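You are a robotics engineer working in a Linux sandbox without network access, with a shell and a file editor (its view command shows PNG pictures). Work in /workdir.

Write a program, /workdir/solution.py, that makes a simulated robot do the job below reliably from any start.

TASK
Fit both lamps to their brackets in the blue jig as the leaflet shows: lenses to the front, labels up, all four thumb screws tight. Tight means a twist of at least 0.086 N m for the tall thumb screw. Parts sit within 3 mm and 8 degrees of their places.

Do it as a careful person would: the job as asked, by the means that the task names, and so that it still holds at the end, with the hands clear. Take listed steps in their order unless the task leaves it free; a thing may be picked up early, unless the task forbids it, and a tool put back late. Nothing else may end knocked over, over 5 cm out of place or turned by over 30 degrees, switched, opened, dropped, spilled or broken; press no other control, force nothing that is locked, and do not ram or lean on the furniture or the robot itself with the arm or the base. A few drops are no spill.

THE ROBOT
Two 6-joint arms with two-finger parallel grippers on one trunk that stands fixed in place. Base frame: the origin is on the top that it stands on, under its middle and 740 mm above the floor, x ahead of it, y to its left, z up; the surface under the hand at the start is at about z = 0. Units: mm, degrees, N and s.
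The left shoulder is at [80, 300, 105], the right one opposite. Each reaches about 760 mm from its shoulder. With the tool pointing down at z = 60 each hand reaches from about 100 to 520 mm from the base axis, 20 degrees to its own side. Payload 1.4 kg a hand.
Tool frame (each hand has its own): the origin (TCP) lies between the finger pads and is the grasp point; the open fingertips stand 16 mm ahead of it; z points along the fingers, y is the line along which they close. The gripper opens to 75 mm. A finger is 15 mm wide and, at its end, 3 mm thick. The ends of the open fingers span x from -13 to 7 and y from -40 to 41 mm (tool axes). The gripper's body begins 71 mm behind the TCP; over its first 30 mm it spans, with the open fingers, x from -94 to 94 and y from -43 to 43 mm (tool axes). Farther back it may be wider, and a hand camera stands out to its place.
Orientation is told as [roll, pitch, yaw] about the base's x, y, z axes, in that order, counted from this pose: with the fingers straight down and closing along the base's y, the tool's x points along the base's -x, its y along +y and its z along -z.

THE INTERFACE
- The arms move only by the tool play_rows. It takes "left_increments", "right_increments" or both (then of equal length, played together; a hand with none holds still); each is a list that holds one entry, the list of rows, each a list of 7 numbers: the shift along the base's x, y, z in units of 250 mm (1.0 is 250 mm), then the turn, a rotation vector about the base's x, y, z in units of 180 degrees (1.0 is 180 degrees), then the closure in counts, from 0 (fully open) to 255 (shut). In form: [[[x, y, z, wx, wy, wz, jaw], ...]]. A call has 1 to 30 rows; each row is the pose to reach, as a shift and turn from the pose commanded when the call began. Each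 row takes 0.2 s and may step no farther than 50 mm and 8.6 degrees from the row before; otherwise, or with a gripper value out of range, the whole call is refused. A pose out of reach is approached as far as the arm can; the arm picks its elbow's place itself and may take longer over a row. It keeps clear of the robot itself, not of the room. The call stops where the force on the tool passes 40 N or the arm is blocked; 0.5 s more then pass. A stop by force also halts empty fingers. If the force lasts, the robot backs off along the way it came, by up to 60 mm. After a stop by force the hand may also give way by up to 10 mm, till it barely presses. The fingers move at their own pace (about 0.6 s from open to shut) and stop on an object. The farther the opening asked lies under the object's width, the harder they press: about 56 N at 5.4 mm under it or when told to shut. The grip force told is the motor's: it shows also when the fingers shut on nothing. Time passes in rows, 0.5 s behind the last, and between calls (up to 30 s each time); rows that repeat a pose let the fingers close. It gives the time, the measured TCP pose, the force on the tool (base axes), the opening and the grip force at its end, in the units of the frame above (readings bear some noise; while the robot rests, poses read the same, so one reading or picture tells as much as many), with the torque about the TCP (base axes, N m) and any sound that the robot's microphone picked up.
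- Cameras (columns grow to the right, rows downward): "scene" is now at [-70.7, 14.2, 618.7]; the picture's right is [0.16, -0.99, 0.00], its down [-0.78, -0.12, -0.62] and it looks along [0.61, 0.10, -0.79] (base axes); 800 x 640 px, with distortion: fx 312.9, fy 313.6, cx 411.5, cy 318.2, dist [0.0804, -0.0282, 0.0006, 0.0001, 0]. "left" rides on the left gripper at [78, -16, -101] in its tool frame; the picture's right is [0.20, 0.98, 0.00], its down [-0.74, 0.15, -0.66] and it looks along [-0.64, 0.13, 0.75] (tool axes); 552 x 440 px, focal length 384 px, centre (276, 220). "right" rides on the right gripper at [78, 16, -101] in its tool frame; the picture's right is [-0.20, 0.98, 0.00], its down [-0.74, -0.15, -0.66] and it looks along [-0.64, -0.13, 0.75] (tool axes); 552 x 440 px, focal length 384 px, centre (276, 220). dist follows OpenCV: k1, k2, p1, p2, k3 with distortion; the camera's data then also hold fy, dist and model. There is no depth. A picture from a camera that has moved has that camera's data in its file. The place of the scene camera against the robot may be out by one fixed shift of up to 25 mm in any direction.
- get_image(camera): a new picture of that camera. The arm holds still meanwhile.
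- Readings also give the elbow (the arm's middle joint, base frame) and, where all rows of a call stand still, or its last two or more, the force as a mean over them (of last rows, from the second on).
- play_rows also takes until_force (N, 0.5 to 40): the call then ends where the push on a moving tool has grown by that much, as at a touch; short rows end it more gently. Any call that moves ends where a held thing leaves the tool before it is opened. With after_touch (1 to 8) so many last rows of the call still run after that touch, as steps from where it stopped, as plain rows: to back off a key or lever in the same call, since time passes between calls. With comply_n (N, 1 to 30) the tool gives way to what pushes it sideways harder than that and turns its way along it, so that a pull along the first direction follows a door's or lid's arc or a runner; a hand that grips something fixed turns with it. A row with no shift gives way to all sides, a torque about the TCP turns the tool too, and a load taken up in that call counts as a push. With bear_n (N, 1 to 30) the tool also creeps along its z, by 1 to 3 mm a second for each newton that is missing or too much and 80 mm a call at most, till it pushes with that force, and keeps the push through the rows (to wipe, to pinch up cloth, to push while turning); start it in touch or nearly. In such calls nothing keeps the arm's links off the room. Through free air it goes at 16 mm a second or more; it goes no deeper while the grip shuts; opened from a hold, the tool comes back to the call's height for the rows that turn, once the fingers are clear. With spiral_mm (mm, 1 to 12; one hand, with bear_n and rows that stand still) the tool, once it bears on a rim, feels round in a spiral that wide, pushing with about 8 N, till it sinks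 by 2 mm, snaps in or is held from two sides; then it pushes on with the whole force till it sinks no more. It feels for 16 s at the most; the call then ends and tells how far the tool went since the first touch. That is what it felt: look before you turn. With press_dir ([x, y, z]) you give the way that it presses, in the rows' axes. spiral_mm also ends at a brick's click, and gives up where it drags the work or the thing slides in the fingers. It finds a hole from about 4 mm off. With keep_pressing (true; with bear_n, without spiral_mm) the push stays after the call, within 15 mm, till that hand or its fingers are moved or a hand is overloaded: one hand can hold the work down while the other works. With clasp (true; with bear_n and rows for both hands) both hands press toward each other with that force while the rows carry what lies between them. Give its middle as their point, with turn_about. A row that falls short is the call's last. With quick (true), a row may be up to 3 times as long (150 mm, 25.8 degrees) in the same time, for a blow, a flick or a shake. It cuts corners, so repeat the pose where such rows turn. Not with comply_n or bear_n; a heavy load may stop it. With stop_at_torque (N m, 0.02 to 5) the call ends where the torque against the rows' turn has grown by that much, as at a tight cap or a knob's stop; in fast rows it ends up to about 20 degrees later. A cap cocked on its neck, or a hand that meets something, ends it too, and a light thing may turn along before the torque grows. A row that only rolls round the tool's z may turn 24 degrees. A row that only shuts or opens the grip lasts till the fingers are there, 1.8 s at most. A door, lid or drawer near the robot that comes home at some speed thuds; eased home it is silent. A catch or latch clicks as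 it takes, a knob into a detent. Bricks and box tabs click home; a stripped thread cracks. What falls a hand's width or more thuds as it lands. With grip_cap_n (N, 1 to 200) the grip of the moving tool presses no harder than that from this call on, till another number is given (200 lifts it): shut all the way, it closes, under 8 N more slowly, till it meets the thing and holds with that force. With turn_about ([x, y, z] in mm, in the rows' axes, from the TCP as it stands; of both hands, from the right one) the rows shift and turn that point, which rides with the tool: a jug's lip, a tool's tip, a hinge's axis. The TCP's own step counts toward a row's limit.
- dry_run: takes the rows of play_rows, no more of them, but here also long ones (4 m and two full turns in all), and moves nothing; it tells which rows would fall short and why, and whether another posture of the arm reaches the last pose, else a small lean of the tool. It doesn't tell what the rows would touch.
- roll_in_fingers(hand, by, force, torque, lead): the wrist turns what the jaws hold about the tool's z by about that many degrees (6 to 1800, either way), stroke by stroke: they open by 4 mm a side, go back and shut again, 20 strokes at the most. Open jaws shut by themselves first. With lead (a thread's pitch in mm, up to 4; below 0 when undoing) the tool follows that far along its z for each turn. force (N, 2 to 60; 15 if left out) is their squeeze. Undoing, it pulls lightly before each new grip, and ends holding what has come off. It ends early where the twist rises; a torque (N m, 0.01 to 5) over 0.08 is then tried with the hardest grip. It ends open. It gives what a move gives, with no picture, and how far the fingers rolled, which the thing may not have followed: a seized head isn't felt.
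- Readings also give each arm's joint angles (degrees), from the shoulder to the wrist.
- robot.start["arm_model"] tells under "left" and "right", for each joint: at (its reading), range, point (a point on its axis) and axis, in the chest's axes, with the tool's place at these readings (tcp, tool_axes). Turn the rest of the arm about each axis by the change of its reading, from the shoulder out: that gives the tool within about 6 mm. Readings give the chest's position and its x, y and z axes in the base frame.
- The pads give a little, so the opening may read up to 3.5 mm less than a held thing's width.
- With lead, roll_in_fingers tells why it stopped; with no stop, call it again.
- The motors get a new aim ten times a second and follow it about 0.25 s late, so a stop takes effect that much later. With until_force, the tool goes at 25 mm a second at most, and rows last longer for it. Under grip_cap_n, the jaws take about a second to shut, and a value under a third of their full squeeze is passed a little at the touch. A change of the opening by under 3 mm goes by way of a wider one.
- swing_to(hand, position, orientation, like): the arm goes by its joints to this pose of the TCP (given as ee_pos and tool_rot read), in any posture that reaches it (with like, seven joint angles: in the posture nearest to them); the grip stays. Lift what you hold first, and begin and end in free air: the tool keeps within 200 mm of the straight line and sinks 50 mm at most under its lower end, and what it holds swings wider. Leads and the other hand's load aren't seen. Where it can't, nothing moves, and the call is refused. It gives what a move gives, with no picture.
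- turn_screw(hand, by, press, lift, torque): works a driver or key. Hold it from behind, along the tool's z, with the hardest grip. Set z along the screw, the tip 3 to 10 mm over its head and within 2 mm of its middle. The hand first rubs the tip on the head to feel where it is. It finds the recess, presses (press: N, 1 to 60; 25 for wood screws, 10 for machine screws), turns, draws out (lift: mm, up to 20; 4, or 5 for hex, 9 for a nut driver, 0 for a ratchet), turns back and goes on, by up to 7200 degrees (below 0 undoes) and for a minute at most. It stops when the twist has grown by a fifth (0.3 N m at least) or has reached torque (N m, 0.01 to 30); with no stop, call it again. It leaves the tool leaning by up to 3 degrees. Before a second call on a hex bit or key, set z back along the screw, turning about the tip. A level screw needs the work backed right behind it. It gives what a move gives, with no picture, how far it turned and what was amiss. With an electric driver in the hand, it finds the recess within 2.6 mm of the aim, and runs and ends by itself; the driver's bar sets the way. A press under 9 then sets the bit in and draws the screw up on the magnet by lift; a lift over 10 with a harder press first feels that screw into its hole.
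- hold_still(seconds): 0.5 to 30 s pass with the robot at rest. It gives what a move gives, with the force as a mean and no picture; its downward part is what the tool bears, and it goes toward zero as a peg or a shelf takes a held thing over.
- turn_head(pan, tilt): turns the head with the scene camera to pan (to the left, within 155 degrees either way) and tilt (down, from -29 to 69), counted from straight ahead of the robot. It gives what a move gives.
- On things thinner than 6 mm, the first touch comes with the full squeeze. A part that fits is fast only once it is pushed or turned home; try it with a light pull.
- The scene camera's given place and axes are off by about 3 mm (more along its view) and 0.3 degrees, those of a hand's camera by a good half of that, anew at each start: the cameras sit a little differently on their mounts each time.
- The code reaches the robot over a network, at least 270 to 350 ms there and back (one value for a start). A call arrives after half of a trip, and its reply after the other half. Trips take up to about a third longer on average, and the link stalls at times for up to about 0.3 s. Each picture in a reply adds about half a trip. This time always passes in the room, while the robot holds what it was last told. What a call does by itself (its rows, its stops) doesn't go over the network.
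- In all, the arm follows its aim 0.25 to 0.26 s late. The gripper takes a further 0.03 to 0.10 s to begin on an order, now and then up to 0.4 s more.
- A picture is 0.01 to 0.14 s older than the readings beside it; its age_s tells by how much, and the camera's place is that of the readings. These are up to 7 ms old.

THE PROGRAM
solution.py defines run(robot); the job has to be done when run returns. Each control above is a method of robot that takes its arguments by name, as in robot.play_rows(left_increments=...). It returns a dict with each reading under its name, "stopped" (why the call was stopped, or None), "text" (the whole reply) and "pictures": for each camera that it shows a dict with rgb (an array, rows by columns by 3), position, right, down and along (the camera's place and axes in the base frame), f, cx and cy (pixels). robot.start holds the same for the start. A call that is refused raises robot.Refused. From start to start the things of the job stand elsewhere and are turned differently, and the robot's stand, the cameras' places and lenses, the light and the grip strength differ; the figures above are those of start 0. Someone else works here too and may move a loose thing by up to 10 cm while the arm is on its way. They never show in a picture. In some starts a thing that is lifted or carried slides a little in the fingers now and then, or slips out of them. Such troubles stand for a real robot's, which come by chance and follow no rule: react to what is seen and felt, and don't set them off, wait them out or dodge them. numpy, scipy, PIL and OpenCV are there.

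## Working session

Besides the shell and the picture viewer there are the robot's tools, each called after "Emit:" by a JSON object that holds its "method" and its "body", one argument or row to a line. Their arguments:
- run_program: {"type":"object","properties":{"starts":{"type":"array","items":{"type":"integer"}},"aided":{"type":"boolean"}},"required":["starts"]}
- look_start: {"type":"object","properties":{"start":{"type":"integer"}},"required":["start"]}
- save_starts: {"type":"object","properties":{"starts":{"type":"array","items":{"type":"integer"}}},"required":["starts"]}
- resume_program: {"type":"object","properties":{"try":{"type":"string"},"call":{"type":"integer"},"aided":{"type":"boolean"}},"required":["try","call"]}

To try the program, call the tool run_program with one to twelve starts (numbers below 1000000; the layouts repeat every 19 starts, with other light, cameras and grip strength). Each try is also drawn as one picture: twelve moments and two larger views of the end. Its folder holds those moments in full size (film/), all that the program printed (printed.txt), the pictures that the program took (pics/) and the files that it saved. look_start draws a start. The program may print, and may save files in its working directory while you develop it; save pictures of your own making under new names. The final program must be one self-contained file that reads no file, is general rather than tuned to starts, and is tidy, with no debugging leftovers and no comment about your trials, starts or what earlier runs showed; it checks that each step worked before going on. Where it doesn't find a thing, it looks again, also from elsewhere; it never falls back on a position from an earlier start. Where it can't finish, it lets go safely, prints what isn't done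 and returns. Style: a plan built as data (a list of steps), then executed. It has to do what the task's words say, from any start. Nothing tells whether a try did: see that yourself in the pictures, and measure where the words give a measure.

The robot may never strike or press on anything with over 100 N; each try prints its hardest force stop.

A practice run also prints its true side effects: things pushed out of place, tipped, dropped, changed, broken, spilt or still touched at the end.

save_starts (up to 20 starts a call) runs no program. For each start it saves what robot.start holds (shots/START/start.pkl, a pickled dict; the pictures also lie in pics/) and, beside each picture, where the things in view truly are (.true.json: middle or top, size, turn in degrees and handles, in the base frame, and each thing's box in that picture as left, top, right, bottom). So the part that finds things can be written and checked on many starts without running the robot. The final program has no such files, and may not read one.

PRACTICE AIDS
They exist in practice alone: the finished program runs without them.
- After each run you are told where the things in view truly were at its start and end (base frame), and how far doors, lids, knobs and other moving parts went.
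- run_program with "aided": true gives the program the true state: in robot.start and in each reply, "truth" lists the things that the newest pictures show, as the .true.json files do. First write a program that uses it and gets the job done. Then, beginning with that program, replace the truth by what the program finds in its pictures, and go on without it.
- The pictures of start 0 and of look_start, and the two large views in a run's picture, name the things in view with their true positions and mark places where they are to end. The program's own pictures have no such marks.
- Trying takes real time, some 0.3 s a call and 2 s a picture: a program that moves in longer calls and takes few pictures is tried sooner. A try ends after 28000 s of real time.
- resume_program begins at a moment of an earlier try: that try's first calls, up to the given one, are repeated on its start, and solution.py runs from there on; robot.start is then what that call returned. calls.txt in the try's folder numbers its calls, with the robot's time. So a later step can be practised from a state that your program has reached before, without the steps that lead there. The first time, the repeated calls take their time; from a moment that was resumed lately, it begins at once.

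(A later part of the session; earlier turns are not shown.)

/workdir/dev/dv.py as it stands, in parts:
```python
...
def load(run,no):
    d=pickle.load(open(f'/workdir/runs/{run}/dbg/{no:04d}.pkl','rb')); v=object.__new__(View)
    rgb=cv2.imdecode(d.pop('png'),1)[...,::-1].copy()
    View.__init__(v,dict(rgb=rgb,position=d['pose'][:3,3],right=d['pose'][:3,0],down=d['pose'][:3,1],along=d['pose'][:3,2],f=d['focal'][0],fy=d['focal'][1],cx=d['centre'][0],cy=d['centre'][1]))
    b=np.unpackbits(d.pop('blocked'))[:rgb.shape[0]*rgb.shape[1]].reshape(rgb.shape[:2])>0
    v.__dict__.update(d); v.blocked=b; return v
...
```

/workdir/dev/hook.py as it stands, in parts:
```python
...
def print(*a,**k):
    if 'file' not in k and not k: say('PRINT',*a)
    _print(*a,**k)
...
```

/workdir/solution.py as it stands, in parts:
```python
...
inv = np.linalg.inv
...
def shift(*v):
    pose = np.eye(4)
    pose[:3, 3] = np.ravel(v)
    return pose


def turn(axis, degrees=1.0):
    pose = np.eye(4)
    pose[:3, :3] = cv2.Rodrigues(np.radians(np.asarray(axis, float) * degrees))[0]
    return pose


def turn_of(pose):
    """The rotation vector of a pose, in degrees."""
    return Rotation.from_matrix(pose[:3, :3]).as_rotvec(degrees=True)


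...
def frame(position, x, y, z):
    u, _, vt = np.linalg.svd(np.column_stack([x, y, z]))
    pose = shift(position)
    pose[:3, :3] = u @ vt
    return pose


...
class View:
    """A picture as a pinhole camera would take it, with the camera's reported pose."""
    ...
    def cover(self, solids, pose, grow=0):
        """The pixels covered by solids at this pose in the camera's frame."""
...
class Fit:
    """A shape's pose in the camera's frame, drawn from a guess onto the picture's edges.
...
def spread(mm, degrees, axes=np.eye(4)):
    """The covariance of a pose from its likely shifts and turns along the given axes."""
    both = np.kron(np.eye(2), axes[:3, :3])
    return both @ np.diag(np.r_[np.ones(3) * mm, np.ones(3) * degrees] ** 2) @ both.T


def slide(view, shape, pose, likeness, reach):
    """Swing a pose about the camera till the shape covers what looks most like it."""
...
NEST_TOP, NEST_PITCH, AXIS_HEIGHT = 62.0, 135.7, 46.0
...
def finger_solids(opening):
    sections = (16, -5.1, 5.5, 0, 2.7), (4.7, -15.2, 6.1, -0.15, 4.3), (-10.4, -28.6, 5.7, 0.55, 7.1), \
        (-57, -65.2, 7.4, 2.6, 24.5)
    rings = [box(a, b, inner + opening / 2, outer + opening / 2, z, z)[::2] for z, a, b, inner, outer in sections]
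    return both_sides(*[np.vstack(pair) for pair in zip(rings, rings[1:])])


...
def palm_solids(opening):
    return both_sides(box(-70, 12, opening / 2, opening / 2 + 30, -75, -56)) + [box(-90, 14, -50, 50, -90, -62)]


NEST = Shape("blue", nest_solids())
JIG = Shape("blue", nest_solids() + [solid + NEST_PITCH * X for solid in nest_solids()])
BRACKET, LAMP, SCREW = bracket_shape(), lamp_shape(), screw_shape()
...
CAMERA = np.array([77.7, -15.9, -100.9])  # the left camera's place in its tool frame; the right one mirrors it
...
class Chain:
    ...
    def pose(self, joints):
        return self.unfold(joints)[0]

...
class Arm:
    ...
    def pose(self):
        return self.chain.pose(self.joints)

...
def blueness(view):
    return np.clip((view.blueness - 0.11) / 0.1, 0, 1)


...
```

Emit:
{"method": "run_program", "body": {
  "starts": [152,153,154,157,160,161,164,165,167,168,169,170],
  "aided": false
}}

```text
start 152: the program ran to its end; ended at 2160 s after 626 calls; force stops 0; side effects: none; picture: runs/040_start152/film.png
truly, at the start (base frame, mm): steel lamp bracket middle [269.0, 204.0, 28.0], turned 89.0 degrees; taped spot lamp middle [413.0, 151.0, 33.0], turned -68.0 degrees; steel lamp bracket middle [202.0, 192.0, 28.0], turned -62.0 degrees; taped spot lamp middle [409.0, 263.0, 33.0], turned -115.0 degrees; tall thumb screw middle [250.0, -267.0, 17.0], turned -76.0 degrees; tall thumb screw middle [237.0, -218.0, 17.0], turned -76.0 degrees; tall thumb screw middle [225.0, -170.0, 17.0], turned -76.0 degrees; tall thumb screw middle [212.0, -121.0, 17.0], turned -76.0 degrees; screw holder middle [231.0, -194.0, 8.0], turned -76.0 degrees; leaflet middle [611.0, 16.0, 133.0], turned -92.0 degrees
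truly, at the end (base frame, mm): steel lamp bracket middle [435.0, 20.0, 91.0], turned 90.0 degrees; taped spot lamp middle [305.0, 21.0, 108.0], turned -90.0 degrees; steel lamp bracket middle [299.0, 20.0, 90.0], turned -90.0 degrees; taped spot lamp middle [441.0, 21.0, 108.0], turned -90.0 degrees; tall thumb screw middle [299.0, -18.0, 108.0], turned 0.0 degrees; tall thumb screw middle [435.0, -18.0, 108.0], turned 0.0 degrees; tall thumb screw middle [299.0, 59.0, 108.0], turned 180.0 degrees; tall thumb screw middle [435.0, 59.0, 108.0], turned -179.0 degrees; scrap tray middle [357.0, -765.0, 18.0], turned -87.0 degrees; round reflector middle [277.0, -920.0, 9.0], turned -90.0 degrees; frosted lens middle [367.0, -920.0, 7.0], turned -90.0 degrees; screw holder middle [231.0, -194.0, 8.0], turned -75.0 degrees
Could not put a lamp into the rear bracket: the left hand was stopped in row 6 (left hand): the held thing left the tool; the commanded pose is now the measured one.
A left screw is tight: 0.59 N m after 5.4 turns.
A left screw is tight: 0.46 N m after 5.4 turns.
A right screw is tight: 0.23 N m after 5.7 turns.
A right screw is tight: 0.22 N m after 4.1 turns.
Both lamps are fitted and all four screws are tight.

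start 153: the program ran to its end; ended at 2108 s after 612 calls; force stops 0; side effects: none; picture: runs/040_start153/film.png
truly, at the start (base frame, mm): steel lamp bracket middle [174.0, 80.0, 28.0], turned -2.0 degrees; taped spot lamp middle [375.0, 135.0, 33.0], turned -95.0 degrees; steel lamp bracket middle [206.0, 197.0, 28.0], turned 155.0 degrees; taped spot lamp middle [386.0, 246.0, 33.0], turned -120.0 degrees; tall thumb screw middle [183.0, -221.0, 17.0], turned -127.0 degrees; tall thumb screw middle [214.0, -181.0, 17.0], turned -127.0 degrees; tall thumb screw middle [244.0, -141.0, 17.0], turned -127.0 degrees; tall thumb screw middle [274.0, -101.0, 17.0], turned -127.0 degrees; screw holder middle [229.0, -161.0, 8.0], turned -127.0 degrees; leaflet middle [622.0, 123.0, 133.0], turned -91.0 degrees
truly, at the end (base frame, mm): steel lamp bracket middle [435.0, 20.0, 90.0], turned 90.0 degrees; taped spot lamp middle [441.0, 21.0, 108.0], turned -90.0 degrees; steel lamp bracket middle [299.0, 20.0, 91.0], turned 90.0 degrees; taped spot lamp middle [305.0, 21.0, 108.0], turned -90.0 degrees; tall thumb screw middle [299.0, -18.0, 108.0], turned 0.0 degrees; tall thumb screw middle [299.0, 59.0, 108.0], turned 0.0 degrees; tall thumb screw middle [435.0, -18.0, 108.0], turned 0.0 degrees; tall thumb screw middle [435.0, 59.0, 108.0], turned 0.0 degrees; scrap tray middle [357.0, -765.0, 18.0], turned -87.0 degrees; round reflector middle [277.0, -920.0, 9.0], turned -90.0 degrees; frosted lens middle [367.0, -920.0, 7.0], turned -90.0 degrees; screw holder middle [229.0, -160.0, 8.0], turned -128.0 degrees
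A left screw is tight: 0.22 N m after 6.1 turns.
A left screw is tight: 0.28 N m after 5.7 turns.
A right screw is tight: 0.38 N m after 4.7 turns.
A right screw is tight: 0.22 N m after 4.3 turns.
Both lamps are fitted and all four screws are tight.

start 154: the program ran to its end; ended at 2404 s after 675 calls; force stops 0; side effects: none; picture: runs/040_start154/film.png
truly, at the start (base frame, mm): steel lamp bracket middle [198.0, -2.0, 28.0], turned -76.0 degrees; taped spot lamp middle [375.0, 105.0, 33.0], turned -104.0 degrees; steel lamp bracket middle [171.0, 203.0, 28.0], turned -35.0 degrees; taped spot lamp middle [417.0, 205.0, 33.0], turned -132.0 degrees; tall thumb screw middle [392.0, -382.0, 17.0], turned -60.0 degrees; tall thumb screw middle [367.0, -339.0, 17.0], turned -60.0 degrees; tall thumb screw middle [342.0, -296.0, 17.0], turned -60.0 degrees; tall thumb screw middle [316.0, -252.0, 17.0], turned -60.0 degrees; screw holder middle [354.0, -317.0, 8.0], turned -60.0 degrees; leaflet middle [597.0, -113.0, 133.0], turned -92.0 degrees
truly, at the end (base frame, mm): steel lamp bracket middle [435.0, -80.0, 91.0], turned -90.0 degrees; taped spot lamp middle [441.0, -80.0, 108.0], turned -90.0 degrees; steel lamp bracket middle [299.0, -80.0, 90.0], turned -90.0 degrees; taped spot lamp middle [305.0, -79.0, 108.0], turned -90.0 degrees; tall thumb screw middle [299.0, -118.0, 108.0], turned -180.0 degrees; tall thumb screw middle [435.0, -118.0, 108.0], turned 180.0 degrees; tall thumb screw middle [299.0, -41.0, 108.0], turned 0.0 degrees; tall thumb screw middle [435.0, -41.0, 108.0], turned 180.0 degrees; white tray middle [57.0, 645.0, 13.0], turned -90.0 degrees; screw holder middle [354.0, -317.0, 8.0], turned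 -60.0 degrees; scrap tray middle [357.0, -865.0, 18.0], turned -87.0 degrees
A left screw is tight: 0.36 N m after 5.7 turns.
A left screw is tight: 0.24 N m after 5.0 turns.
A right screw is tight: 0.27 N m after 6.4 turns.
A right screw is tight: 0.47 N m after 4.4 turns.
Both lamps are fitted and all four screws are tight.

start 157: the program ran to its end; ended at 2038 s after 602 calls; force stops 0; side effects: none; picture: runs/040_start157/film.png
truly, at the start (base frame, mm): steel lamp bracket middle [211.0, 163.0, 28.0], turned 8.0 degrees; taped spot lamp middle [444.0, 203.0, 33.0], turned -117.0 degrees; steel lamp bracket middle [345.0, 175.0, 28.0], turned -104.0 degrees; taped spot lamp middle [334.0, 284.0, 33.0], turned -86.0 degrees; tall thumb screw middle [170.0, -226.0, 17.0], turned -100.0 degrees; tall thumb screw middle [179.0, -176.0, 17.0], turned -100.0 degrees; tall thumb screw middle [188.0, -127.0, 17.0], turned -100.0 degrees; tall thumb screw middle [196.0, -78.0, 17.0], turned -100.0 degrees; leaflet middle [615.0, 145.0, 133.0], turned -85.0 degrees; screw holder middle [183.0, -152.0, 8.0], turned -100.0 degrees
truly, at the end (base frame, mm): steel lamp bracket middle [300.0, 20.0, 91.0], turned 91.0 degrees; taped spot lamp middle [441.0, 21.0, 108.0], turned -90.0 degrees; steel lamp bracket middle [435.0, 20.0, 91.0], turned -90.0 degrees; taped spot lamp middle [305.0, 21.0, 108.0], turned -89.0 degrees; tall thumb screw middle [300.0, -18.0, 108.0], turned 1.0 degrees; tall thumb screw middle [435.0, 59.0, 108.0], turned 175.0 degrees; tall thumb screw middle [435.0, -18.0, 108.0], turned 0.0 degrees; tall thumb screw middle [299.0, 59.0, 108.0], turned 1.0 degrees; scrap tray middle [357.0, -765.0, 18.0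], turned -87.0 degrees; white tray middle [57.0, 745.0, 13.0], turned -90.0 degrees; round reflector middle [277.0, -920.0, 9.0], turned -90.0 degrees; frosted lens middle [367.0, -920.0, 7.0], turned -90.0 degrees
A left screw is tight: 0.35 N m after 5.7 turns.
A left screw is tight: 0.67 N m after 5.4 turns.
A right screw is tight: 0.54 N m after 4.9 turns.
A right screw is tight: 0.34 N m after 4.1 turns.
Both lamps are fitted and all four screws are tight.

start 160: the program ran to its end; ended at 2217 s after 647 calls; force stops 0; side effects: none; picture: runs/040_start160/film.png
truly, at the start (base frame, mm): steel lamp bracket middle [177.0, 112.0, 28.0], turned -80.0 degrees; taped spot lamp middle [368.0, 187.0, 33.0], turned -107.0 degrees; steel lamp bracket middle [216.0, 238.0, 28.0], turned 58.0 degrees; taped spot lamp middle [492.0, 317.0, 33.0], turned -61.0 degrees; tall thumb screw middle [233.0, -244.0, 17.0], turned -56.0 degrees; tall thumb screw middle [205.0, -203.0, 17.0], turned -56.0 degrees; tall thumb screw middle [177.0, -162.0, 17.0], turned -56.0 degrees; tall thumb screw middle [149.0, -120.0, 17.0], turned -56.0 degrees; screw holder middle [191.0, -182.0, 8.0], turned -56.0 degrees; leaflet middle [599.0, -50.0, 133.0], turned -92.0 degrees
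truly, at the end (base frame, mm): steel lamp bracket middle [435.0, 20.0, 90.0], turned 90.0 degrees; taped spot lamp middle [441.0, 20.0, 108.0], turned -90.0 degrees; steel lamp bracket middle [299.0, 20.0, 91.0], turned 90.0 degrees; taped spot lamp middle [305.0, 20.0, 108.0], turned -90.0 degrees; tall thumb screw middle [299.0, -18.0, 108.0], turned 0.0 degrees; tall thumb screw middle [299.0, 58.0, 108.0], turned -180.0 degrees; tall thumb screw middle [435.0, 59.0, 108.0], turned -180.0 degrees; tall thumb screw middle [435.0, -18.0, 108.0], turned 0.0 degrees; scrap tray middle [357.0, -765.0, 18.0], turned -87.0 degrees; white tray middle [57.0, 745.0, 13.0], turned -90.0 degrees; round reflector middle [277.0, -920.0, 9.0], turned -90.0 degrees; frosted lens middle [367.0, -920.0, 7.0], turned -90.0 degrees; screw holder middle [191.0, -183.0, 8.0], turned -56.0 degrees
A left screw is tight: 0.41 N m after 6.1 turns.
A left screw is tight: 0.27 N m after 5.4 turns.
A right screw is tight: 0.51 N m after 5.0 turns.
A right screw is tight: 0.33 N m after 4.1 turns.
Both lamps are fitted and all four screws are tight.

start 161: the program ran to its end; ended at 2327 s after 677 calls; force stops 0; side effects: none; picture: runs/040_start161/film.png
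truly, at the start (base frame, mm): steel lamp bracket middle [199.0, 107.0, 28.0], turned -122.0 degrees; taped spot lamp middle [286.0, 134.0, 33.0], turned -101.0 degrees; steel lamp bracket middle [310.0, 244.0, 28.0], turned 32.0 degrees; taped spot lamp middle [394.0, 155.0, 33.0], turned -98.0 degrees; tall thumb screw middle [295.0, -325.0, 17.0], turned -75.0 degrees; tall thumb screw middle [281.0, -277.0, 17.0], turned -75.0 degrees; tall thumb screw middle [268.0, -229.0, 17.0], turned -75.0 degrees; tall thumb screw middle [366.0, -103.0, 9.0], turned 0.0 degrees; screw holder middle [275.0, -253.0, 8.0], turned -75.0 degrees; leaflet middle [561.0, 58.0, 133.0], turned -88.0 degrees
truly, at the end (base frame, mm): steel lamp bracket middle [385.0, -30.0, 91.0], turned -90.0 degrees; taped spot lamp middle [391.0, -29.0, 108.0], turned -90.0 degrees; steel lamp bracket middle [249.0, -30.0, 91.0], turned 90.0 degrees; taped spot lamp middle [255.0, -30.0, 108.0], turned -90.0 degrees; tall thumb screw middle [385.0, -68.0, 108.0], turned 0.0 degrees; tall thumb screw middle [249.0, 8.0, 108.0], turned 0.0 degrees; tall thumb screw middle [385.0, 9.0, 108.0], turned 0.0 degrees; tall thumb screw middle [249.0, -68.0, 108.0], turned -180.0 degrees; scrap tray middle [307.0, -815.0, 18.0], turned -87.0 degrees; white tray middle [7.0, 695.0, 13.0], turned -90.0 degrees; screw holder middle [274.0, -253.0, 8.0], turned -75.0 degrees; round reflector middle [227.0, -970.0, 9.0], turned -90.0 degrees
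A left screw is tight: 0.36 N m after 5.2 turns.
A left screw is tight: 0.26 N m after 5.0 turns.
A right screw is tight: 0.50 N m after 4.8 turns.
A right screw is tight: 0.43 N m after 4.2 turns.
Both lamps are fitted and all four screws are tight.

start 164: the program ran to its end; ended at 2341 s after 683 calls; force stops 0; side effects: none; picture: runs/040_start164/film.png
truly, at the start (base frame, mm): steel lamp bracket middle [236.0, 268.0, 28.0], turned 65.0 degrees; taped spot lamp middle [383.0, 273.0, 33.0], turned -64.0 degrees; taped spot lamp middle [401.0, 429.0, 33.0], turned -94.0 degrees; tall thumb screw middle [166.0, -60.0, 17.0], turned -83.0 degrees; tall thumb screw middle [160.0, -10.0, 17.0], turned -83.0 degrees; tall thumb screw middle [155.0, 39.0, 17.0], turned -83.0 degrees; tall thumb screw middle [238.0, 20.0, 9.0], turned 67.0 degrees; leaflet middle [608.0, 157.0, 133.0], turned -94.0 degrees; screw holder middle [158.0, 14.0, 8.0], turned -83.0 degrees
truly, at the end (base frame, mm): steel lamp bracket middle [435.0, 120.0, 90.0], turned 91.0 degrees; taped spot lamp middle [305.0, 120.0, 108.0], turned -89.0 degrees; steel lamp bracket middle [299.0, 120.0, 90.0], turned 91.0 degrees; taped spot lamp middle [441.0, 121.0, 108.0], turned -89.0 degrees; tall thumb screw middle [298.0, 159.0, 108.0], turned 1.0 degrees; tall thumb screw middle [435.0, 82.0, 108.0], turned 1.0 degrees; tall thumb screw middle [300.0, 82.0, 108.0], turned 1.0 degrees; tall thumb screw middle [434.0, 159.0, 108.0], turned 1.0 degrees; scrap tray middle [357.0, -665.0, 18.0], turned -87.0 degrees; round reflector middle [277.0, -820.0, 9.0], turned -90.0 degrees; frosted lens middle [367.0, -820.0, 7.0], turned -90.0 degrees
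A left screw is tight: 0.46 N m after 7.1 turns.
A left screw is tight: 0.76 N m after 5.0 turns.
A right screw is tight: 0.30 N m after 5.1 turns.
A right screw is tight: 0.28 N m after 4.5 turns.
Both lamps are fitted and all four screws are tight.

start 165: the program ran to its end; ended at 2285 s after 678 calls; force stops 0; side effects: none; picture: runs/040_start165/film.png
truly, at the start (base frame, mm): steel lamp bracket middle [280.0, 270.0, 28.0], turned 129.0 degrees; taped spot lamp middle [456.0, 299.0, 33.0], turned -67.0 degrees; taped spot lamp middle [393.0, 428.0, 33.0], turned -62.0 degrees; tall thumb screw middle [204.0, -128.0, 17.0], turned -58.0 degrees; tall thumb screw middle [178.0, -86.0, 17.0], turned -58.0 degrees; tall thumb screw middle [151.0, -43.0, 17.0], turned -58.0 degrees; tall thumb screw middle [124.0, -1.0, 17.0], turned -58.0 degrees; leaflet middle [617.0, 89.0, 133.0], turned -89.0 degrees; screw holder middle [164.0, -64.0, 8.0], turned -58.0 degrees
truly, at the end (base frame, mm): steel lamp bracket middle [435.0, 120.0, 91.0], turned 90.0 degrees; taped spot lamp middle [441.0, 121.0, 108.0], turned -90.0 degrees; steel lamp bracket middle [300.0, 120.0, 91.0], turned -90.0 degrees; taped spot lamp middle [305.0, 120.0, 108.0], turned -90.0 degrees; tall thumb screw middle [435.0, 82.0, 108.0], turned 0.0 degrees; tall thumb screw middle [299.0, 82.0, 108.0], turned -180.0 degrees; tall thumb screw middle [299.0, 159.0, 108.0], turned -180.0 degrees; tall thumb screw middle [435.0, 159.0, 108.0], turned -180.0 degrees; scrap tray middle [357.0, -665.0, 18.0], turned -87.0 degrees; round reflector middle [277.0, -820.0, 9.0], turned -90.0 degrees; frosted lens middle [367.0, -820.0, 7.0], turned -90.0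 degrees
A left screw is tight: 0.24 N m after 6.2 turns.
A left screw is tight: 0.53 N m after 5.1 turns.
A right screw is tight: 0.30 N m after 4.7 turns.
A right screw is tight: 0.22 N m after 5.0 turns.
Both lamps are fitted and all four screws are tight.

start 167: the program ran to its end; ended at 2082 s after 613 calls; force stops 0; side effects: none; picture: runs/040_start167/film.png
truly, at the start (base frame, mm): steel lamp bracket middle [209.0, 250.0, 28.0], turned 12.0 degrees; taped spot lamp middle [411.0, 252.0, 33.0], turned -112.0 degrees; steel lamp bracket middle [210.0, 357.0, 28.0], turned -70.0 degrees; taped spot lamp middle [383.0, 371.0, 33.0], turned -100.0 degrees; tall thumb screw middle [192.0, -130.0, 17.0], turned -69.0 degrees; tall thumb screw middle [174.0, -83.0, 17.0], turned -69.0 degrees; tall thumb screw middle [156.0, -37.0, 17.0], turned -69.0 degrees; tall thumb screw middle [292.0, -52.0, 9.0], turned 151.0 degrees; leaflet middle [605.0, 124.0, 133.0], turned -95.0 degrees; screw holder middle [165.0, -60.0, 8.0], turned -69.0 degrees
truly, at the end (base frame, mm): steel lamp bracket middle [436.0, 70.0, 91.0], turned 90.0 degrees; taped spot lamp middle [441.0, 70.0, 108.0], turned -90.0 degrees; steel lamp bracket middle [299.0, 70.0, 91.0], turned -89.0 degrees; taped spot lamp middle [305.0, 71.0, 108.0], turned -90.0 degrees; tall thumb screw middle [299.0, 109.0, 108.0], turned 4.0 degrees; tall thumb screw middle [436.0, 109.0, 108.0], turned 179.0 degrees; tall thumb screw middle [299.0, 32.0, 108.0], turned 1.0 degrees; tall thumb screw middle [435.0, 32.0, 108.0], turned 180.0 degrees; scrap tray middle [357.0, -715.0, 18.0], turned -87.0 degrees; round reflector middle [277.0, -870.0, 9.0], turned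 -90.0 degrees; frosted lens middle [367.0, -870.0, 7.0], turned -90.0 degrees
A left screw is tight: 0.44 N m after 5.7 turns.
A left screw is tight: 0.43 N m after 5.5 turns.
A right screw is tight: 0.33 N m after 4.3 turns.
A right screw is tight: 0.38 N m after 4.3 turns.
Both lamps are fitted and all four screws are tight.

start 168: the program ran to its end; ended at 2098 s after 608 calls; force stops 0; side effects: none; picture: runs/040_start168/film.png
truly, at the start (base frame, mm): steel lamp bracket middle [270.0, 173.0, 28.0], turned -73.0 degrees; taped spot lamp middle [372.0, 191.0, 33.0], turned -53.0 degrees; steel lamp bracket middle [369.0, 297.0, 28.0], turned 142.0 degrees; taped spot lamp middle [463.0, 301.0, 33.0], turned -104.0 degrees; tall thumb screw middle [128.0, -132.0, 17.0], turned -90.0 degrees; tall thumb screw middle [129.0, -82.0, 17.0], turned -90.0 degrees; tall thumb screw middle [129.0, -32.0, 17.0], turned -90.0 degrees; tall thumb screw middle [129.0, 18.0, 17.0], turned -90.0 degrees; leaflet middle [602.0, -35.0, 133.0], turned -91.0 degrees; screw holder middle [129.0, -57.0, 8.0], turned -90.0 degrees
truly, at the end (base frame, mm): steel lamp bracket middle [435.0, 20.0, 90.0], turned -90.0 degrees; taped spot lamp middle [305.0, 21.0, 108.0], turned -90.0 degrees; steel lamp bracket middle [299.0, 20.0, 91.0], turned 90.0 degrees; taped spot lamp middle [441.0, 20.0, 108.0], turned -90.0 degrees; tall thumb screw middle [435.0, 59.0, 108.0], turned 0.0 degrees; tall thumb screw middle [435.0, -18.0, 108.0], turned 0.0 degrees; tall thumb screw middle [299.0, -18.0, 108.0], turned 0.0 degrees; tall thumb screw middle [299.0, 59.0, 108.0], turned -180.0 degrees; scrap tray middle [357.0, -765.0, 18.0], turned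 -87.0 degrees; round reflector middle [277.0, -920.0, 9.0], turned -90.0 degrees; frosted lens middle [367.0, -920.0, 7.0], turned -90.0 degrees
A left screw is tight: 0.24 N m after 6.1 turns.
A left screw is tight: 0.22 N m after 5.2 turns.
A right screw is tight: 0.39 N m after 5.9 turns.
A right screw is tight: 0.33 N m after 4.1 turns.
Both lamps are fitted and all four screws are tight.

start 169: the program ran to its end; ended at 2149 s after 629 calls; force stops 0; side effects: none; picture: runs/040_start169/film.png
truly, at the start (base frame, mm): steel lamp bracket middle [231.0, 229.0, 28.0], turned -25.0 degrees; taped spot lamp middle [418.0, 290.0, 33.0], turned -58.0 degrees; steel lamp bracket middle [265.0, 357.0, 28.0], turned -111.0 degrees; taped spot lamp middle [406.0, 411.0, 33.0], turned -114.0 degrees; tall thumb screw middle [380.0, -130.0, 17.0], turned -56.0 degrees; tall thumb screw middle [352.0, -88.0, 17.0], turned -56.0 degrees; tall thumb screw middle [324.0, -47.0, 17.0], turned -56.0 degrees; tall thumb screw middle [296.0, -6.0, 17.0], turned -56.0 degrees; leaflet middle [608.0, 167.0, 133.0], turned -97.0 degrees; screw holder middle [338.0, -68.0, 8.0], turned -56.0 degrees
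truly, at the end (base frame, mm): steel lamp bracket middle [299.0, 120.0, 91.0], turned -89.0 degrees; taped spot lamp middle [441.0, 121.0, 108.0], turned -90.0 degrees; steel lamp bracket middle [435.0, 120.0, 90.0], turned -90.0 degrees; taped spot lamp middle [305.0, 121.0, 108.0], turned -89.0 degrees; tall thumb screw middle [300.0, 82.0, 108.0], turned 1.0 degrees; tall thumb screw middle [435.0, 82.0, 108.0], turned 0.0 degrees; tall thumb screw middle [299.0, 159.0, 108.0], turned 1.0 degrees; tall thumb screw middle [434.0, 159.0, 108.0], turned -180.0 degrees; scrap tray middle [357.0, -665.0, 18.0], turned -87.0 degrees; round reflector middle [277.0, -820.0, 9.0], turned -90.0 degrees; frosted lens middle [367.0, -820.0, 7.0], turned -90.0 degrees
A left screw is tight: 0.32 N m after 6.8 turns.
A left screw is tight: 0.30 N m after 5.4 turns.
A right screw is tight: 0.40 N m after 4.3 turns.
A right screw is tight: 0.32 N m after 4.1 turns.
Both lamps are fitted and all four screws are tight.

start 170: the program ran to its end; ended at 2244 s after 657 calls; force stops 0; side effects: none; picture: runs/040_start170/film.png
truly, at the start (base frame, mm): steel lamp bracket middle [161.0, 133.0, 28.0], turned -96.0 degrees; taped spot lamp middle [325.0, 156.0, 33.0], turned -91.0 degrees; steel lamp bracket middle [139.0, 244.0, 28.0], turned -96.0 degrees; taped spot lamp middle [282.0, 270.0, 33.0], turned -77.0 degrees; tall thumb screw middle [257.0, -359.0, 17.0], turned -80.0 degrees; tall thumb screw middle [249.0, -310.0, 17.0], turned -80.0 degrees; tall thumb screw middle [240.0, -261.0, 17.0], turned -80.0 degrees; tall thumb screw middle [231.0, -211.0, 17.0], turned -80.0 degrees; screw holder middle [244.0, -285.0, 8.0], turned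 -80.0 degrees; leaflet middle [546.0, -55.0, 133.0], turned -95.0 degrees
truly, at the end (base frame, mm): steel lamp bracket middle [385.0, -30.0, 90.0], turned -90.0 degrees; taped spot lamp middle [391.0, -29.0, 108.0], turned -90.0 degrees; steel lamp bracket middle [249.0, -30.0, 91.0], turned -90.0 degrees; taped spot lamp middle [255.0, -29.0, 108.0], turned -90.0 degrees; tall thumb screw middle [249.0, -68.0, 108.0], turned 0.0 degrees; tall thumb screw middle [385.0, -68.0, 108.0], turned -180.0 degrees; tall thumb screw middle [249.0, 9.0, 108.0], turned 0.0 degrees; tall thumb screw middle [385.0, 9.0, 108.0], turned -180.0 degrees; scrap tray middle [307.0, -815.0, 18.0], turned -87.0 degrees; white tray middle [7.0, 695.0, 13.0], turned -90.0 degrees; screw holder middle [244.0, -285.0, 8.0], turned -80.0 degrees; round reflector middle [227.0, -970.0, 9.0], turned -90.0 degrees; frosted lens middle [317.0, -970.0, 7.0], turned -90.0 degrees
A left screw is tight: 0.28 N m after 5.5 turns.
A left screw is tight: 0.23 N m after 5.0 turns.
A right screw is tight: 0.41 N m after 5.0 turns.
A right screw is tight: 0.49 N m after 4.1 turns.
Both lamps are fitted and all four screws are tight.
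```

```bash
cd /workdir; cmp solution.py dev/solution_040.py && echo same; ls runs/040_start152 runs/040_start152/film; python3 -c "
from PIL import Image
print(Image.open('runs/040_start152/film.png').size)
import glob
for f in sorted(glob.glob('runs/040_start152/film/*')): print(f,Image.open(f).size)
"; cat runs/040_start*/printed.txt | grep -v "tight"
```

```text
same
runs/040_start152:
calls.txt
film
film.png
pics
printed.txt
solution.py

runs/040_start152/film:
00_0s.png
01_54s.png
02_108s.png
03_202s.png
04_323s.png
05_511s.png
06_751s.png
07_925s.png
08_1147s.png
09_1495s.png
10_1845s.png
11_2160s.png
(1280, 1000)
runs/040_start152/film/00_0s.png (640, 400)
runs/040_start152/film/01_54s.png (640, 400)
runs/040_start152/film/02_108s.png (640, 400)
runs/040_start152/film/03_202s.png (640, 400)
runs/040_start152/film/04_323s.png (640, 400)
runs/040_start152/film/05_511s.png (640, 400)
runs/040_start152/film/06_751s.png (640, 400)
runs/040_start152/film/07_925s.png (640, 400)
runs/040_start152/film/08_1147s.png (640, 400)
runs/040_start152/film/09_1495s.png (640, 400)
runs/040_start152/film/10_1845s.png (640, 400)
runs/040_start152/film/11_2160s.png (640, 400)
Could not put a lamp into the rear bracket: the left hand was stopped in row 6 (left hand): the held thing left the tool; the commanded pose is now the measured one.
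```

View /workdir/runs/040_start152/film.png

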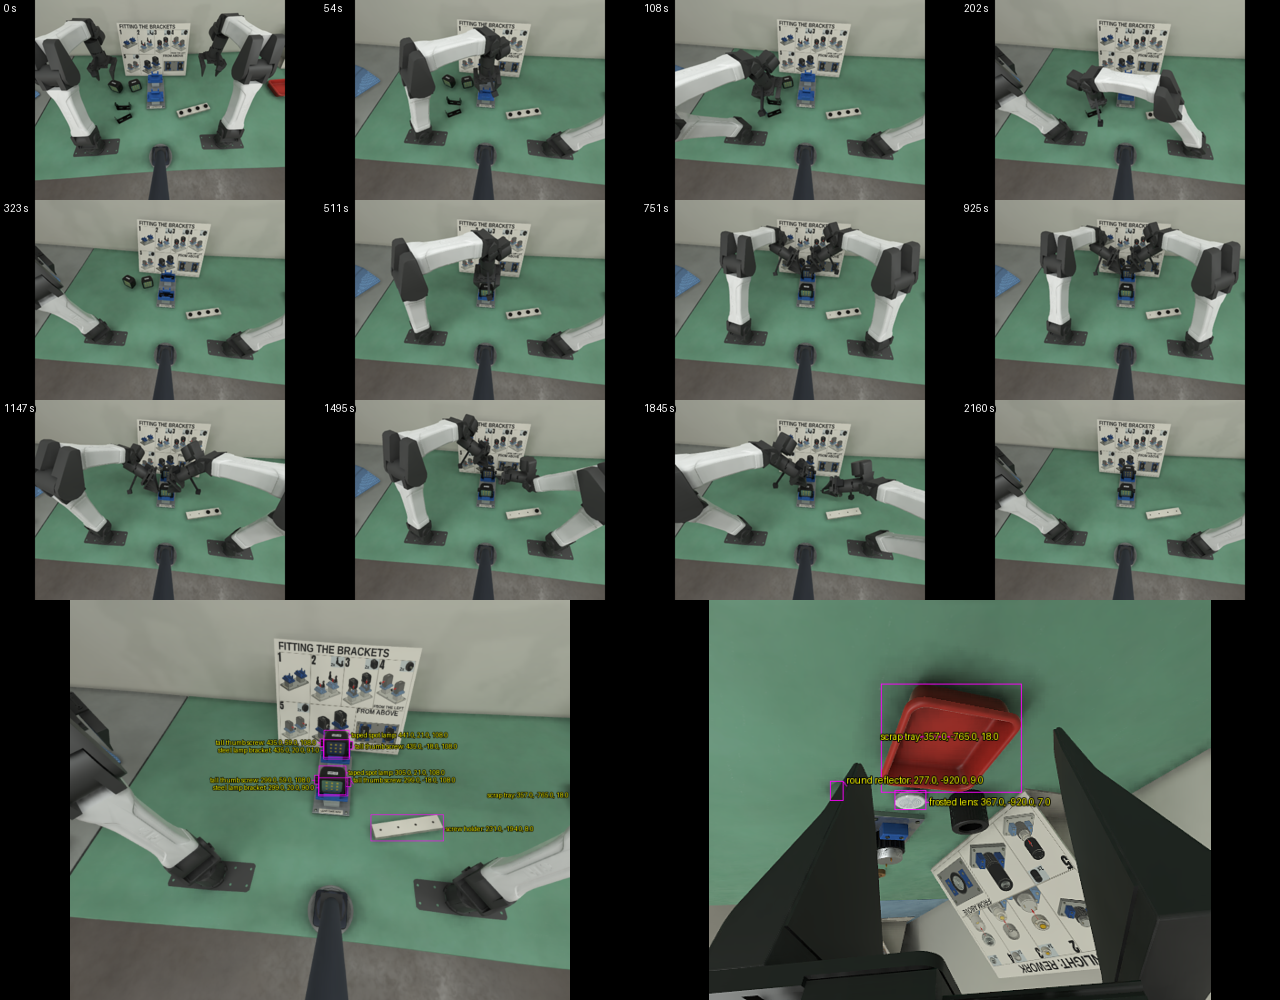

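```bash
cd /workdir; python3 - <<'EOF'
import glob,cv2,numpy as np
rows=[]
for d in sorted(glob.glob('runs/040_start*')):
    im=cv2.imread(sorted(glob.glob(d+'/film/*'))[-1])
    b=im.astype(int); m=(b[...,0]-b[...,2]>45)&(b[...,0]-b[...,1]>25); m[:,:230]=0; m[:,430:]=0
    ys,xs=np.nonzero(m); cx,cy=int(np.median(xs)),int(np.median(ys))
    c=cv2.resize(im[cy-62:cy+38,cx-40:cx+40],None,fx=3.6,fy=3.6,interpolation=cv2.INTER_CUBIC)
    c=(255*(c/255.)**.7).astype(np.uint8); cv2.putText(c,d[-3:],(4,20),0,.7,(0,255,255),2); rows.append(c)
cv2.imwrite('/tmp/ends.png',np.vstack([np.hstack(rows[:6]),np.hstack(rows[6:])]))
EOF
ls runs/040_start152/pics | tail -5
```

```text
606_right.png
685_left.json
685_left.png
687_left.json
687_left.png
```

View /tmp/ends.png

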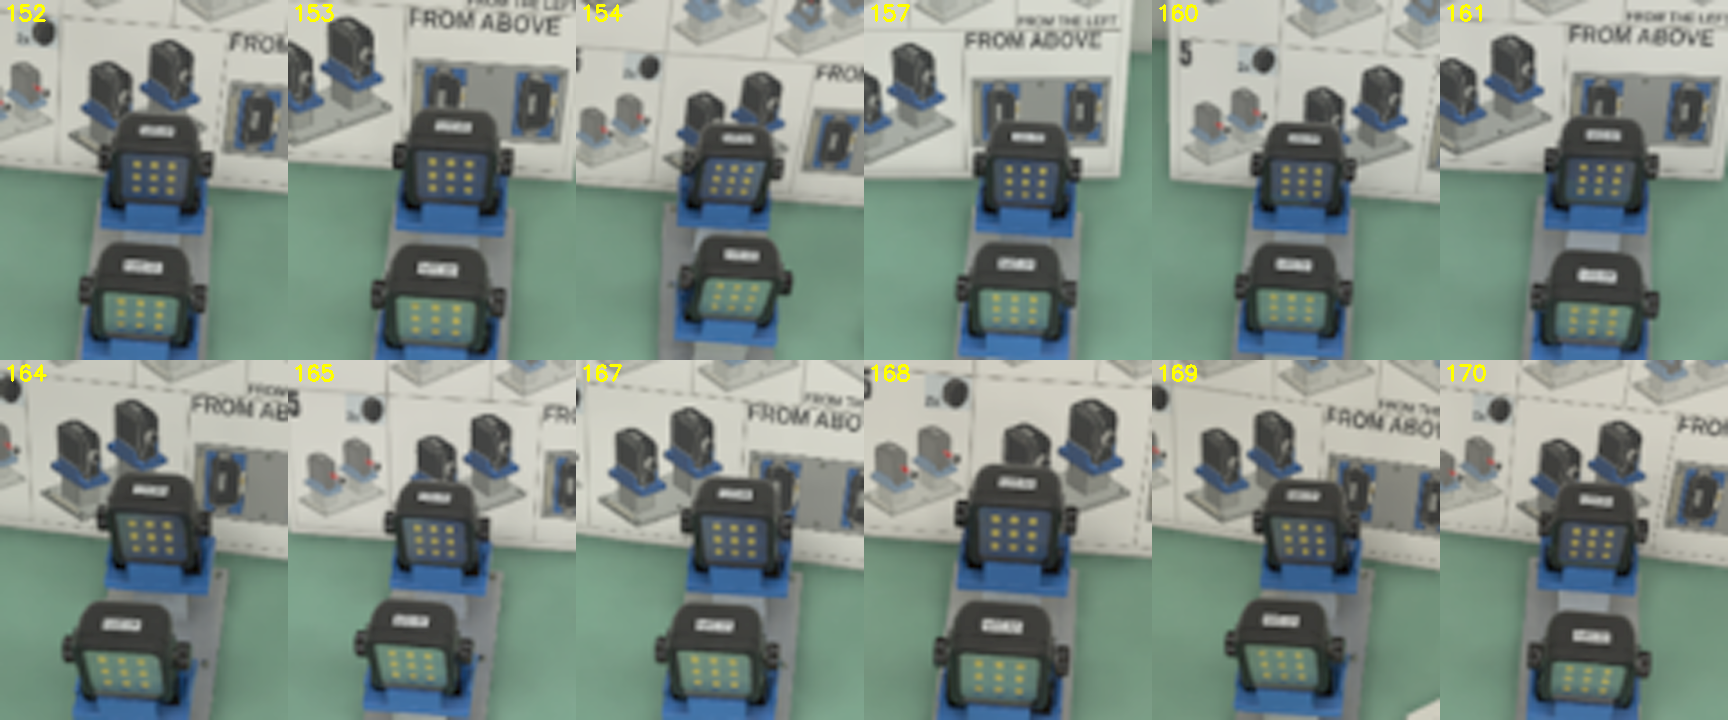

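```bash
cd /workdir; OMP_NUM_THREADS=1 PYTHONDONTWRITEBYTECODE=1 python3 - <<'EOF'
import glob,json,sys
sys.path.insert(0,'.')
from solution import *
from PIL import Image
J={152:(299,20),153:(299,20),154:(299,-80),157:(299,20),160:(299,20),161:(249,-30),164:(299,120),165:(299,120),167:(299,70),168:(299,20),169:(299,120),170:(249,-30)}
for st,(x,y) in J.items():
    fs=sorted(glob.glob(f'runs/040_start{st}/pics/*_left.png'))[-2:]; out=''
    for f,n in zip(fs,(1,0)):
        d=json.load(open(f[:-4]+'.json')); d['rgb']=np.array(Image.open(f).convert('RGB')); v=View(d)
        v.blocked=v.cover(finger_solids(75)+palm_solids(75),inv(frame(CAMERA,[0.20,0.98,0],[-0.74,0.15,-0.66],[-0.64,0.13,0.75])),8)
        g=inv(v.pose)@shift(x,y,62); g=slide(v,JIG,g,blueness(v)-0.4,100)
        oth=lambda P:[(LAMP,P@shift(k*NEST_PITCH,0,46)) for k in(0,1)]+[(BRACKET,P@shift(k*NEST_PITCH,0,0)) for k in(0,1)]
        j=max((Fit(v,JIG,shift(g[:3,3]*s)@g,spread(10,3),16,oth(g)) for s in(0,.05,-.05)),key=lambda f:f.support)
        j=Fit(v,JIG,j.pose,spread(4,2),6,oth(j.pose))
        seat=j.pose@shift(n*NEST_PITCH,0,46)
        l=max((Fit(v,LAMP,seat@turn(Y,a),spread(2,[1.5,8,1.5],seat),10,[(JIG,j.pose),(BRACKET,seat@shift(0,0,-46))]) for a in(0,8,-8)),key=lambda f:f.support)
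        out+=f" | {'rear' if n else 'front'} jig {j.share:.2f} lamp {l.share:.2f} tilt {turn_of(inv(seat)@l.pose)[1]:5.1f}"
    print(st,out)
EOF
cmp solution.py dev/solution_040.py && wc -l solution.py
```

```text
152  | rear jig 0.65 lamp 0.88 tilt  -1.7 | front jig 0.94 lamp 0.91 tilt   0.0
153  | rear jig 0.52 lamp 0.17 tilt   4.5 | front jig 0.95 lamp 0.90 tilt  -0.4
154  | rear jig 0.61 lamp 0.40 tilt  -1.4 | front jig 0.98 lamp 0.90 tilt  -0.6
157  | rear jig 0.56 lamp 0.22 tilt   6.8 | front jig 0.94 lamp 0.91 tilt  -0.1
160  | rear jig 0.62 lamp 0.26 tilt -13.7 | front jig 0.95 lamp 0.91 tilt  -0.2
161  | rear jig 0.67 lamp 0.18 tilt   9.5 | front jig 0.96 lamp 0.90 tilt  -0.3
164  | rear jig 0.53 lamp 0.23 tilt  10.0 | front jig 0.56 lamp 0.37 tilt   8.6
165  | rear jig 0.59 lamp 0.24 tilt   3.5 | front jig 0.55 lamp 0.34 tilt  -2.1
167  | rear jig 0.60 lamp 0.28 tilt   8.1 | front jig 0.48 lamp 0.26 tilt  -5.4
168  | rear jig 0.60 lamp 0.46 tilt  -1.5 | front jig 0.95 lamp 0.91 tilt  -0.3
169  | rear jig 0.53 lamp 0.20 tilt   5.6 | front jig 0.41 lamp 0.25 tilt   7.7
170  | rear jig 0.60 lamp 0.49 tilt  -1.1 | front jig 0.55 lamp 0.23 tilt   4.9
1968 solution.py
```

```bash
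cd /workdir; cat > /tmp/tilt.py <<'EOF'
import glob,json,sys
sys.path.insert(0,'/workdir')
from solution import *
from PIL import Image
J={152:(299,20),153:(299,20),154:(299,-80),157:(299,20),160:(299,20),161:(249,-30),164:(299,120),165:(299,120),167:(299,70),168:(299,20),169:(299,120),170:(249,-30)}
for st in list(J)[int(sys.argv[1])::2]:
    x,y=J[st]
    fs=sorted(glob.glob(f'/workdir/runs/040_start{st}/pics/*_left.png'))[-2:]; out=''
    for f,n in zip(fs,(1,0)):
        d=json.load(open(f[:-4]+'.json')); d['rgb']=np.array(Image.open(f).convert('RGB')); v=View(d)
        v.blocked=v.cover(finger_solids(75)+palm_solids(75),inv(frame(CAMERA,[0.20,0.98,0],[-0.74,0.15,-0.66],[-0.64,0.13,0.75])),8)
        g0=inv(v.pose)@shift(x+n*NEST_PITCH,y,62)
        oth=lambda P:[(LAMP,P@shift(0,0,46)),(BRACKET,P)]
        gs=[turn(X,a)@turn(Y,b)@g0 for a,b in sorted(product(range(-6,7,2),repeat=2),key=lambda t:t[0]**2+t[1]**2)]
        j=None
        for g in gs:
            k=Fit(v,NEST,g,spread(8,3),14,oth(g))
            if j is None or k.share>j.share: j=k
            if j.share>.9: break
        j=Fit(v,NEST,j.pose,spread(4,2),6,oth(j.pose))
        seat=j.pose@shift(0,0,46)
        l=max((Fit(v,LAMP,seat@turn(Y,a),spread(2,[1.5,8,1.5],seat),10,[(NEST,j.pose),(BRACKET,j.pose)]) for a in(0,8,-8)),key=lambda f:f.support)
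        out+=f" | {'rear' if n else 'front'} nest {j.share:.2f} lamp {l.share:.2f} tilt {turn_of(inv(seat)@l.pose)[1]:5.1f}"
    print(st,out,flush=True)
EOF
export OMP_NUM_THREADS=1 PYTHONDONTWRITEBYTECODE=1; (python3 /tmp/tilt.py 0 & python3 /tmp/tilt.py 1; wait) | sort
```

```text
152  | rear nest 0.96 lamp 0.90 tilt  -0.5 | front nest 0.95 lamp 0.91 tilt  -0.0
153  | rear nest 0.94 lamp 0.89 tilt  -0.6 | front nest 0.94 lamp 0.88 tilt  -0.6
154  | rear nest 0.98 lamp 0.86 tilt  -0.3 | front nest 0.97 lamp 0.91 tilt  -0.5
157  | rear nest 0.97 lamp 0.89 tilt  -0.5 | front nest 0.96 lamp 0.89 tilt  -0.1
160  | rear nest 0.96 lamp 0.88 tilt   0.1 | front nest 0.96 lamp 0.91 tilt  -0.3
161  | rear nest 0.97 lamp 0.83 tilt  -0.6 | front nest 0.96 lamp 0.89 tilt  -0.3
164  | rear nest 0.96 lamp 0.89 tilt  -0.4 | front nest 0.96 lamp 0.89 tilt  -0.4
165  | rear nest 0.96 lamp 0.85 tilt  -0.5 | front nest 0.95 lamp 0.92 tilt   0.1
167  | rear nest 0.96 lamp 0.88 tilt  -0.3 | front nest 0.96 lamp 0.90 tilt  -0.3
168  | rear nest 0.96 lamp 0.89 tilt   0.1 | front nest 0.95 lamp 0.91 tilt  -0.3
169  | rear nest 0.96 lamp 0.92 tilt  -0.7 | front nest 0.96 lamp 0.90 tilt  -0.2
170  | rear nest 0.95 lamp 0.88 tilt  -0.2 | front nest 0.97 lamp 0.89 tilt  -0.2
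```

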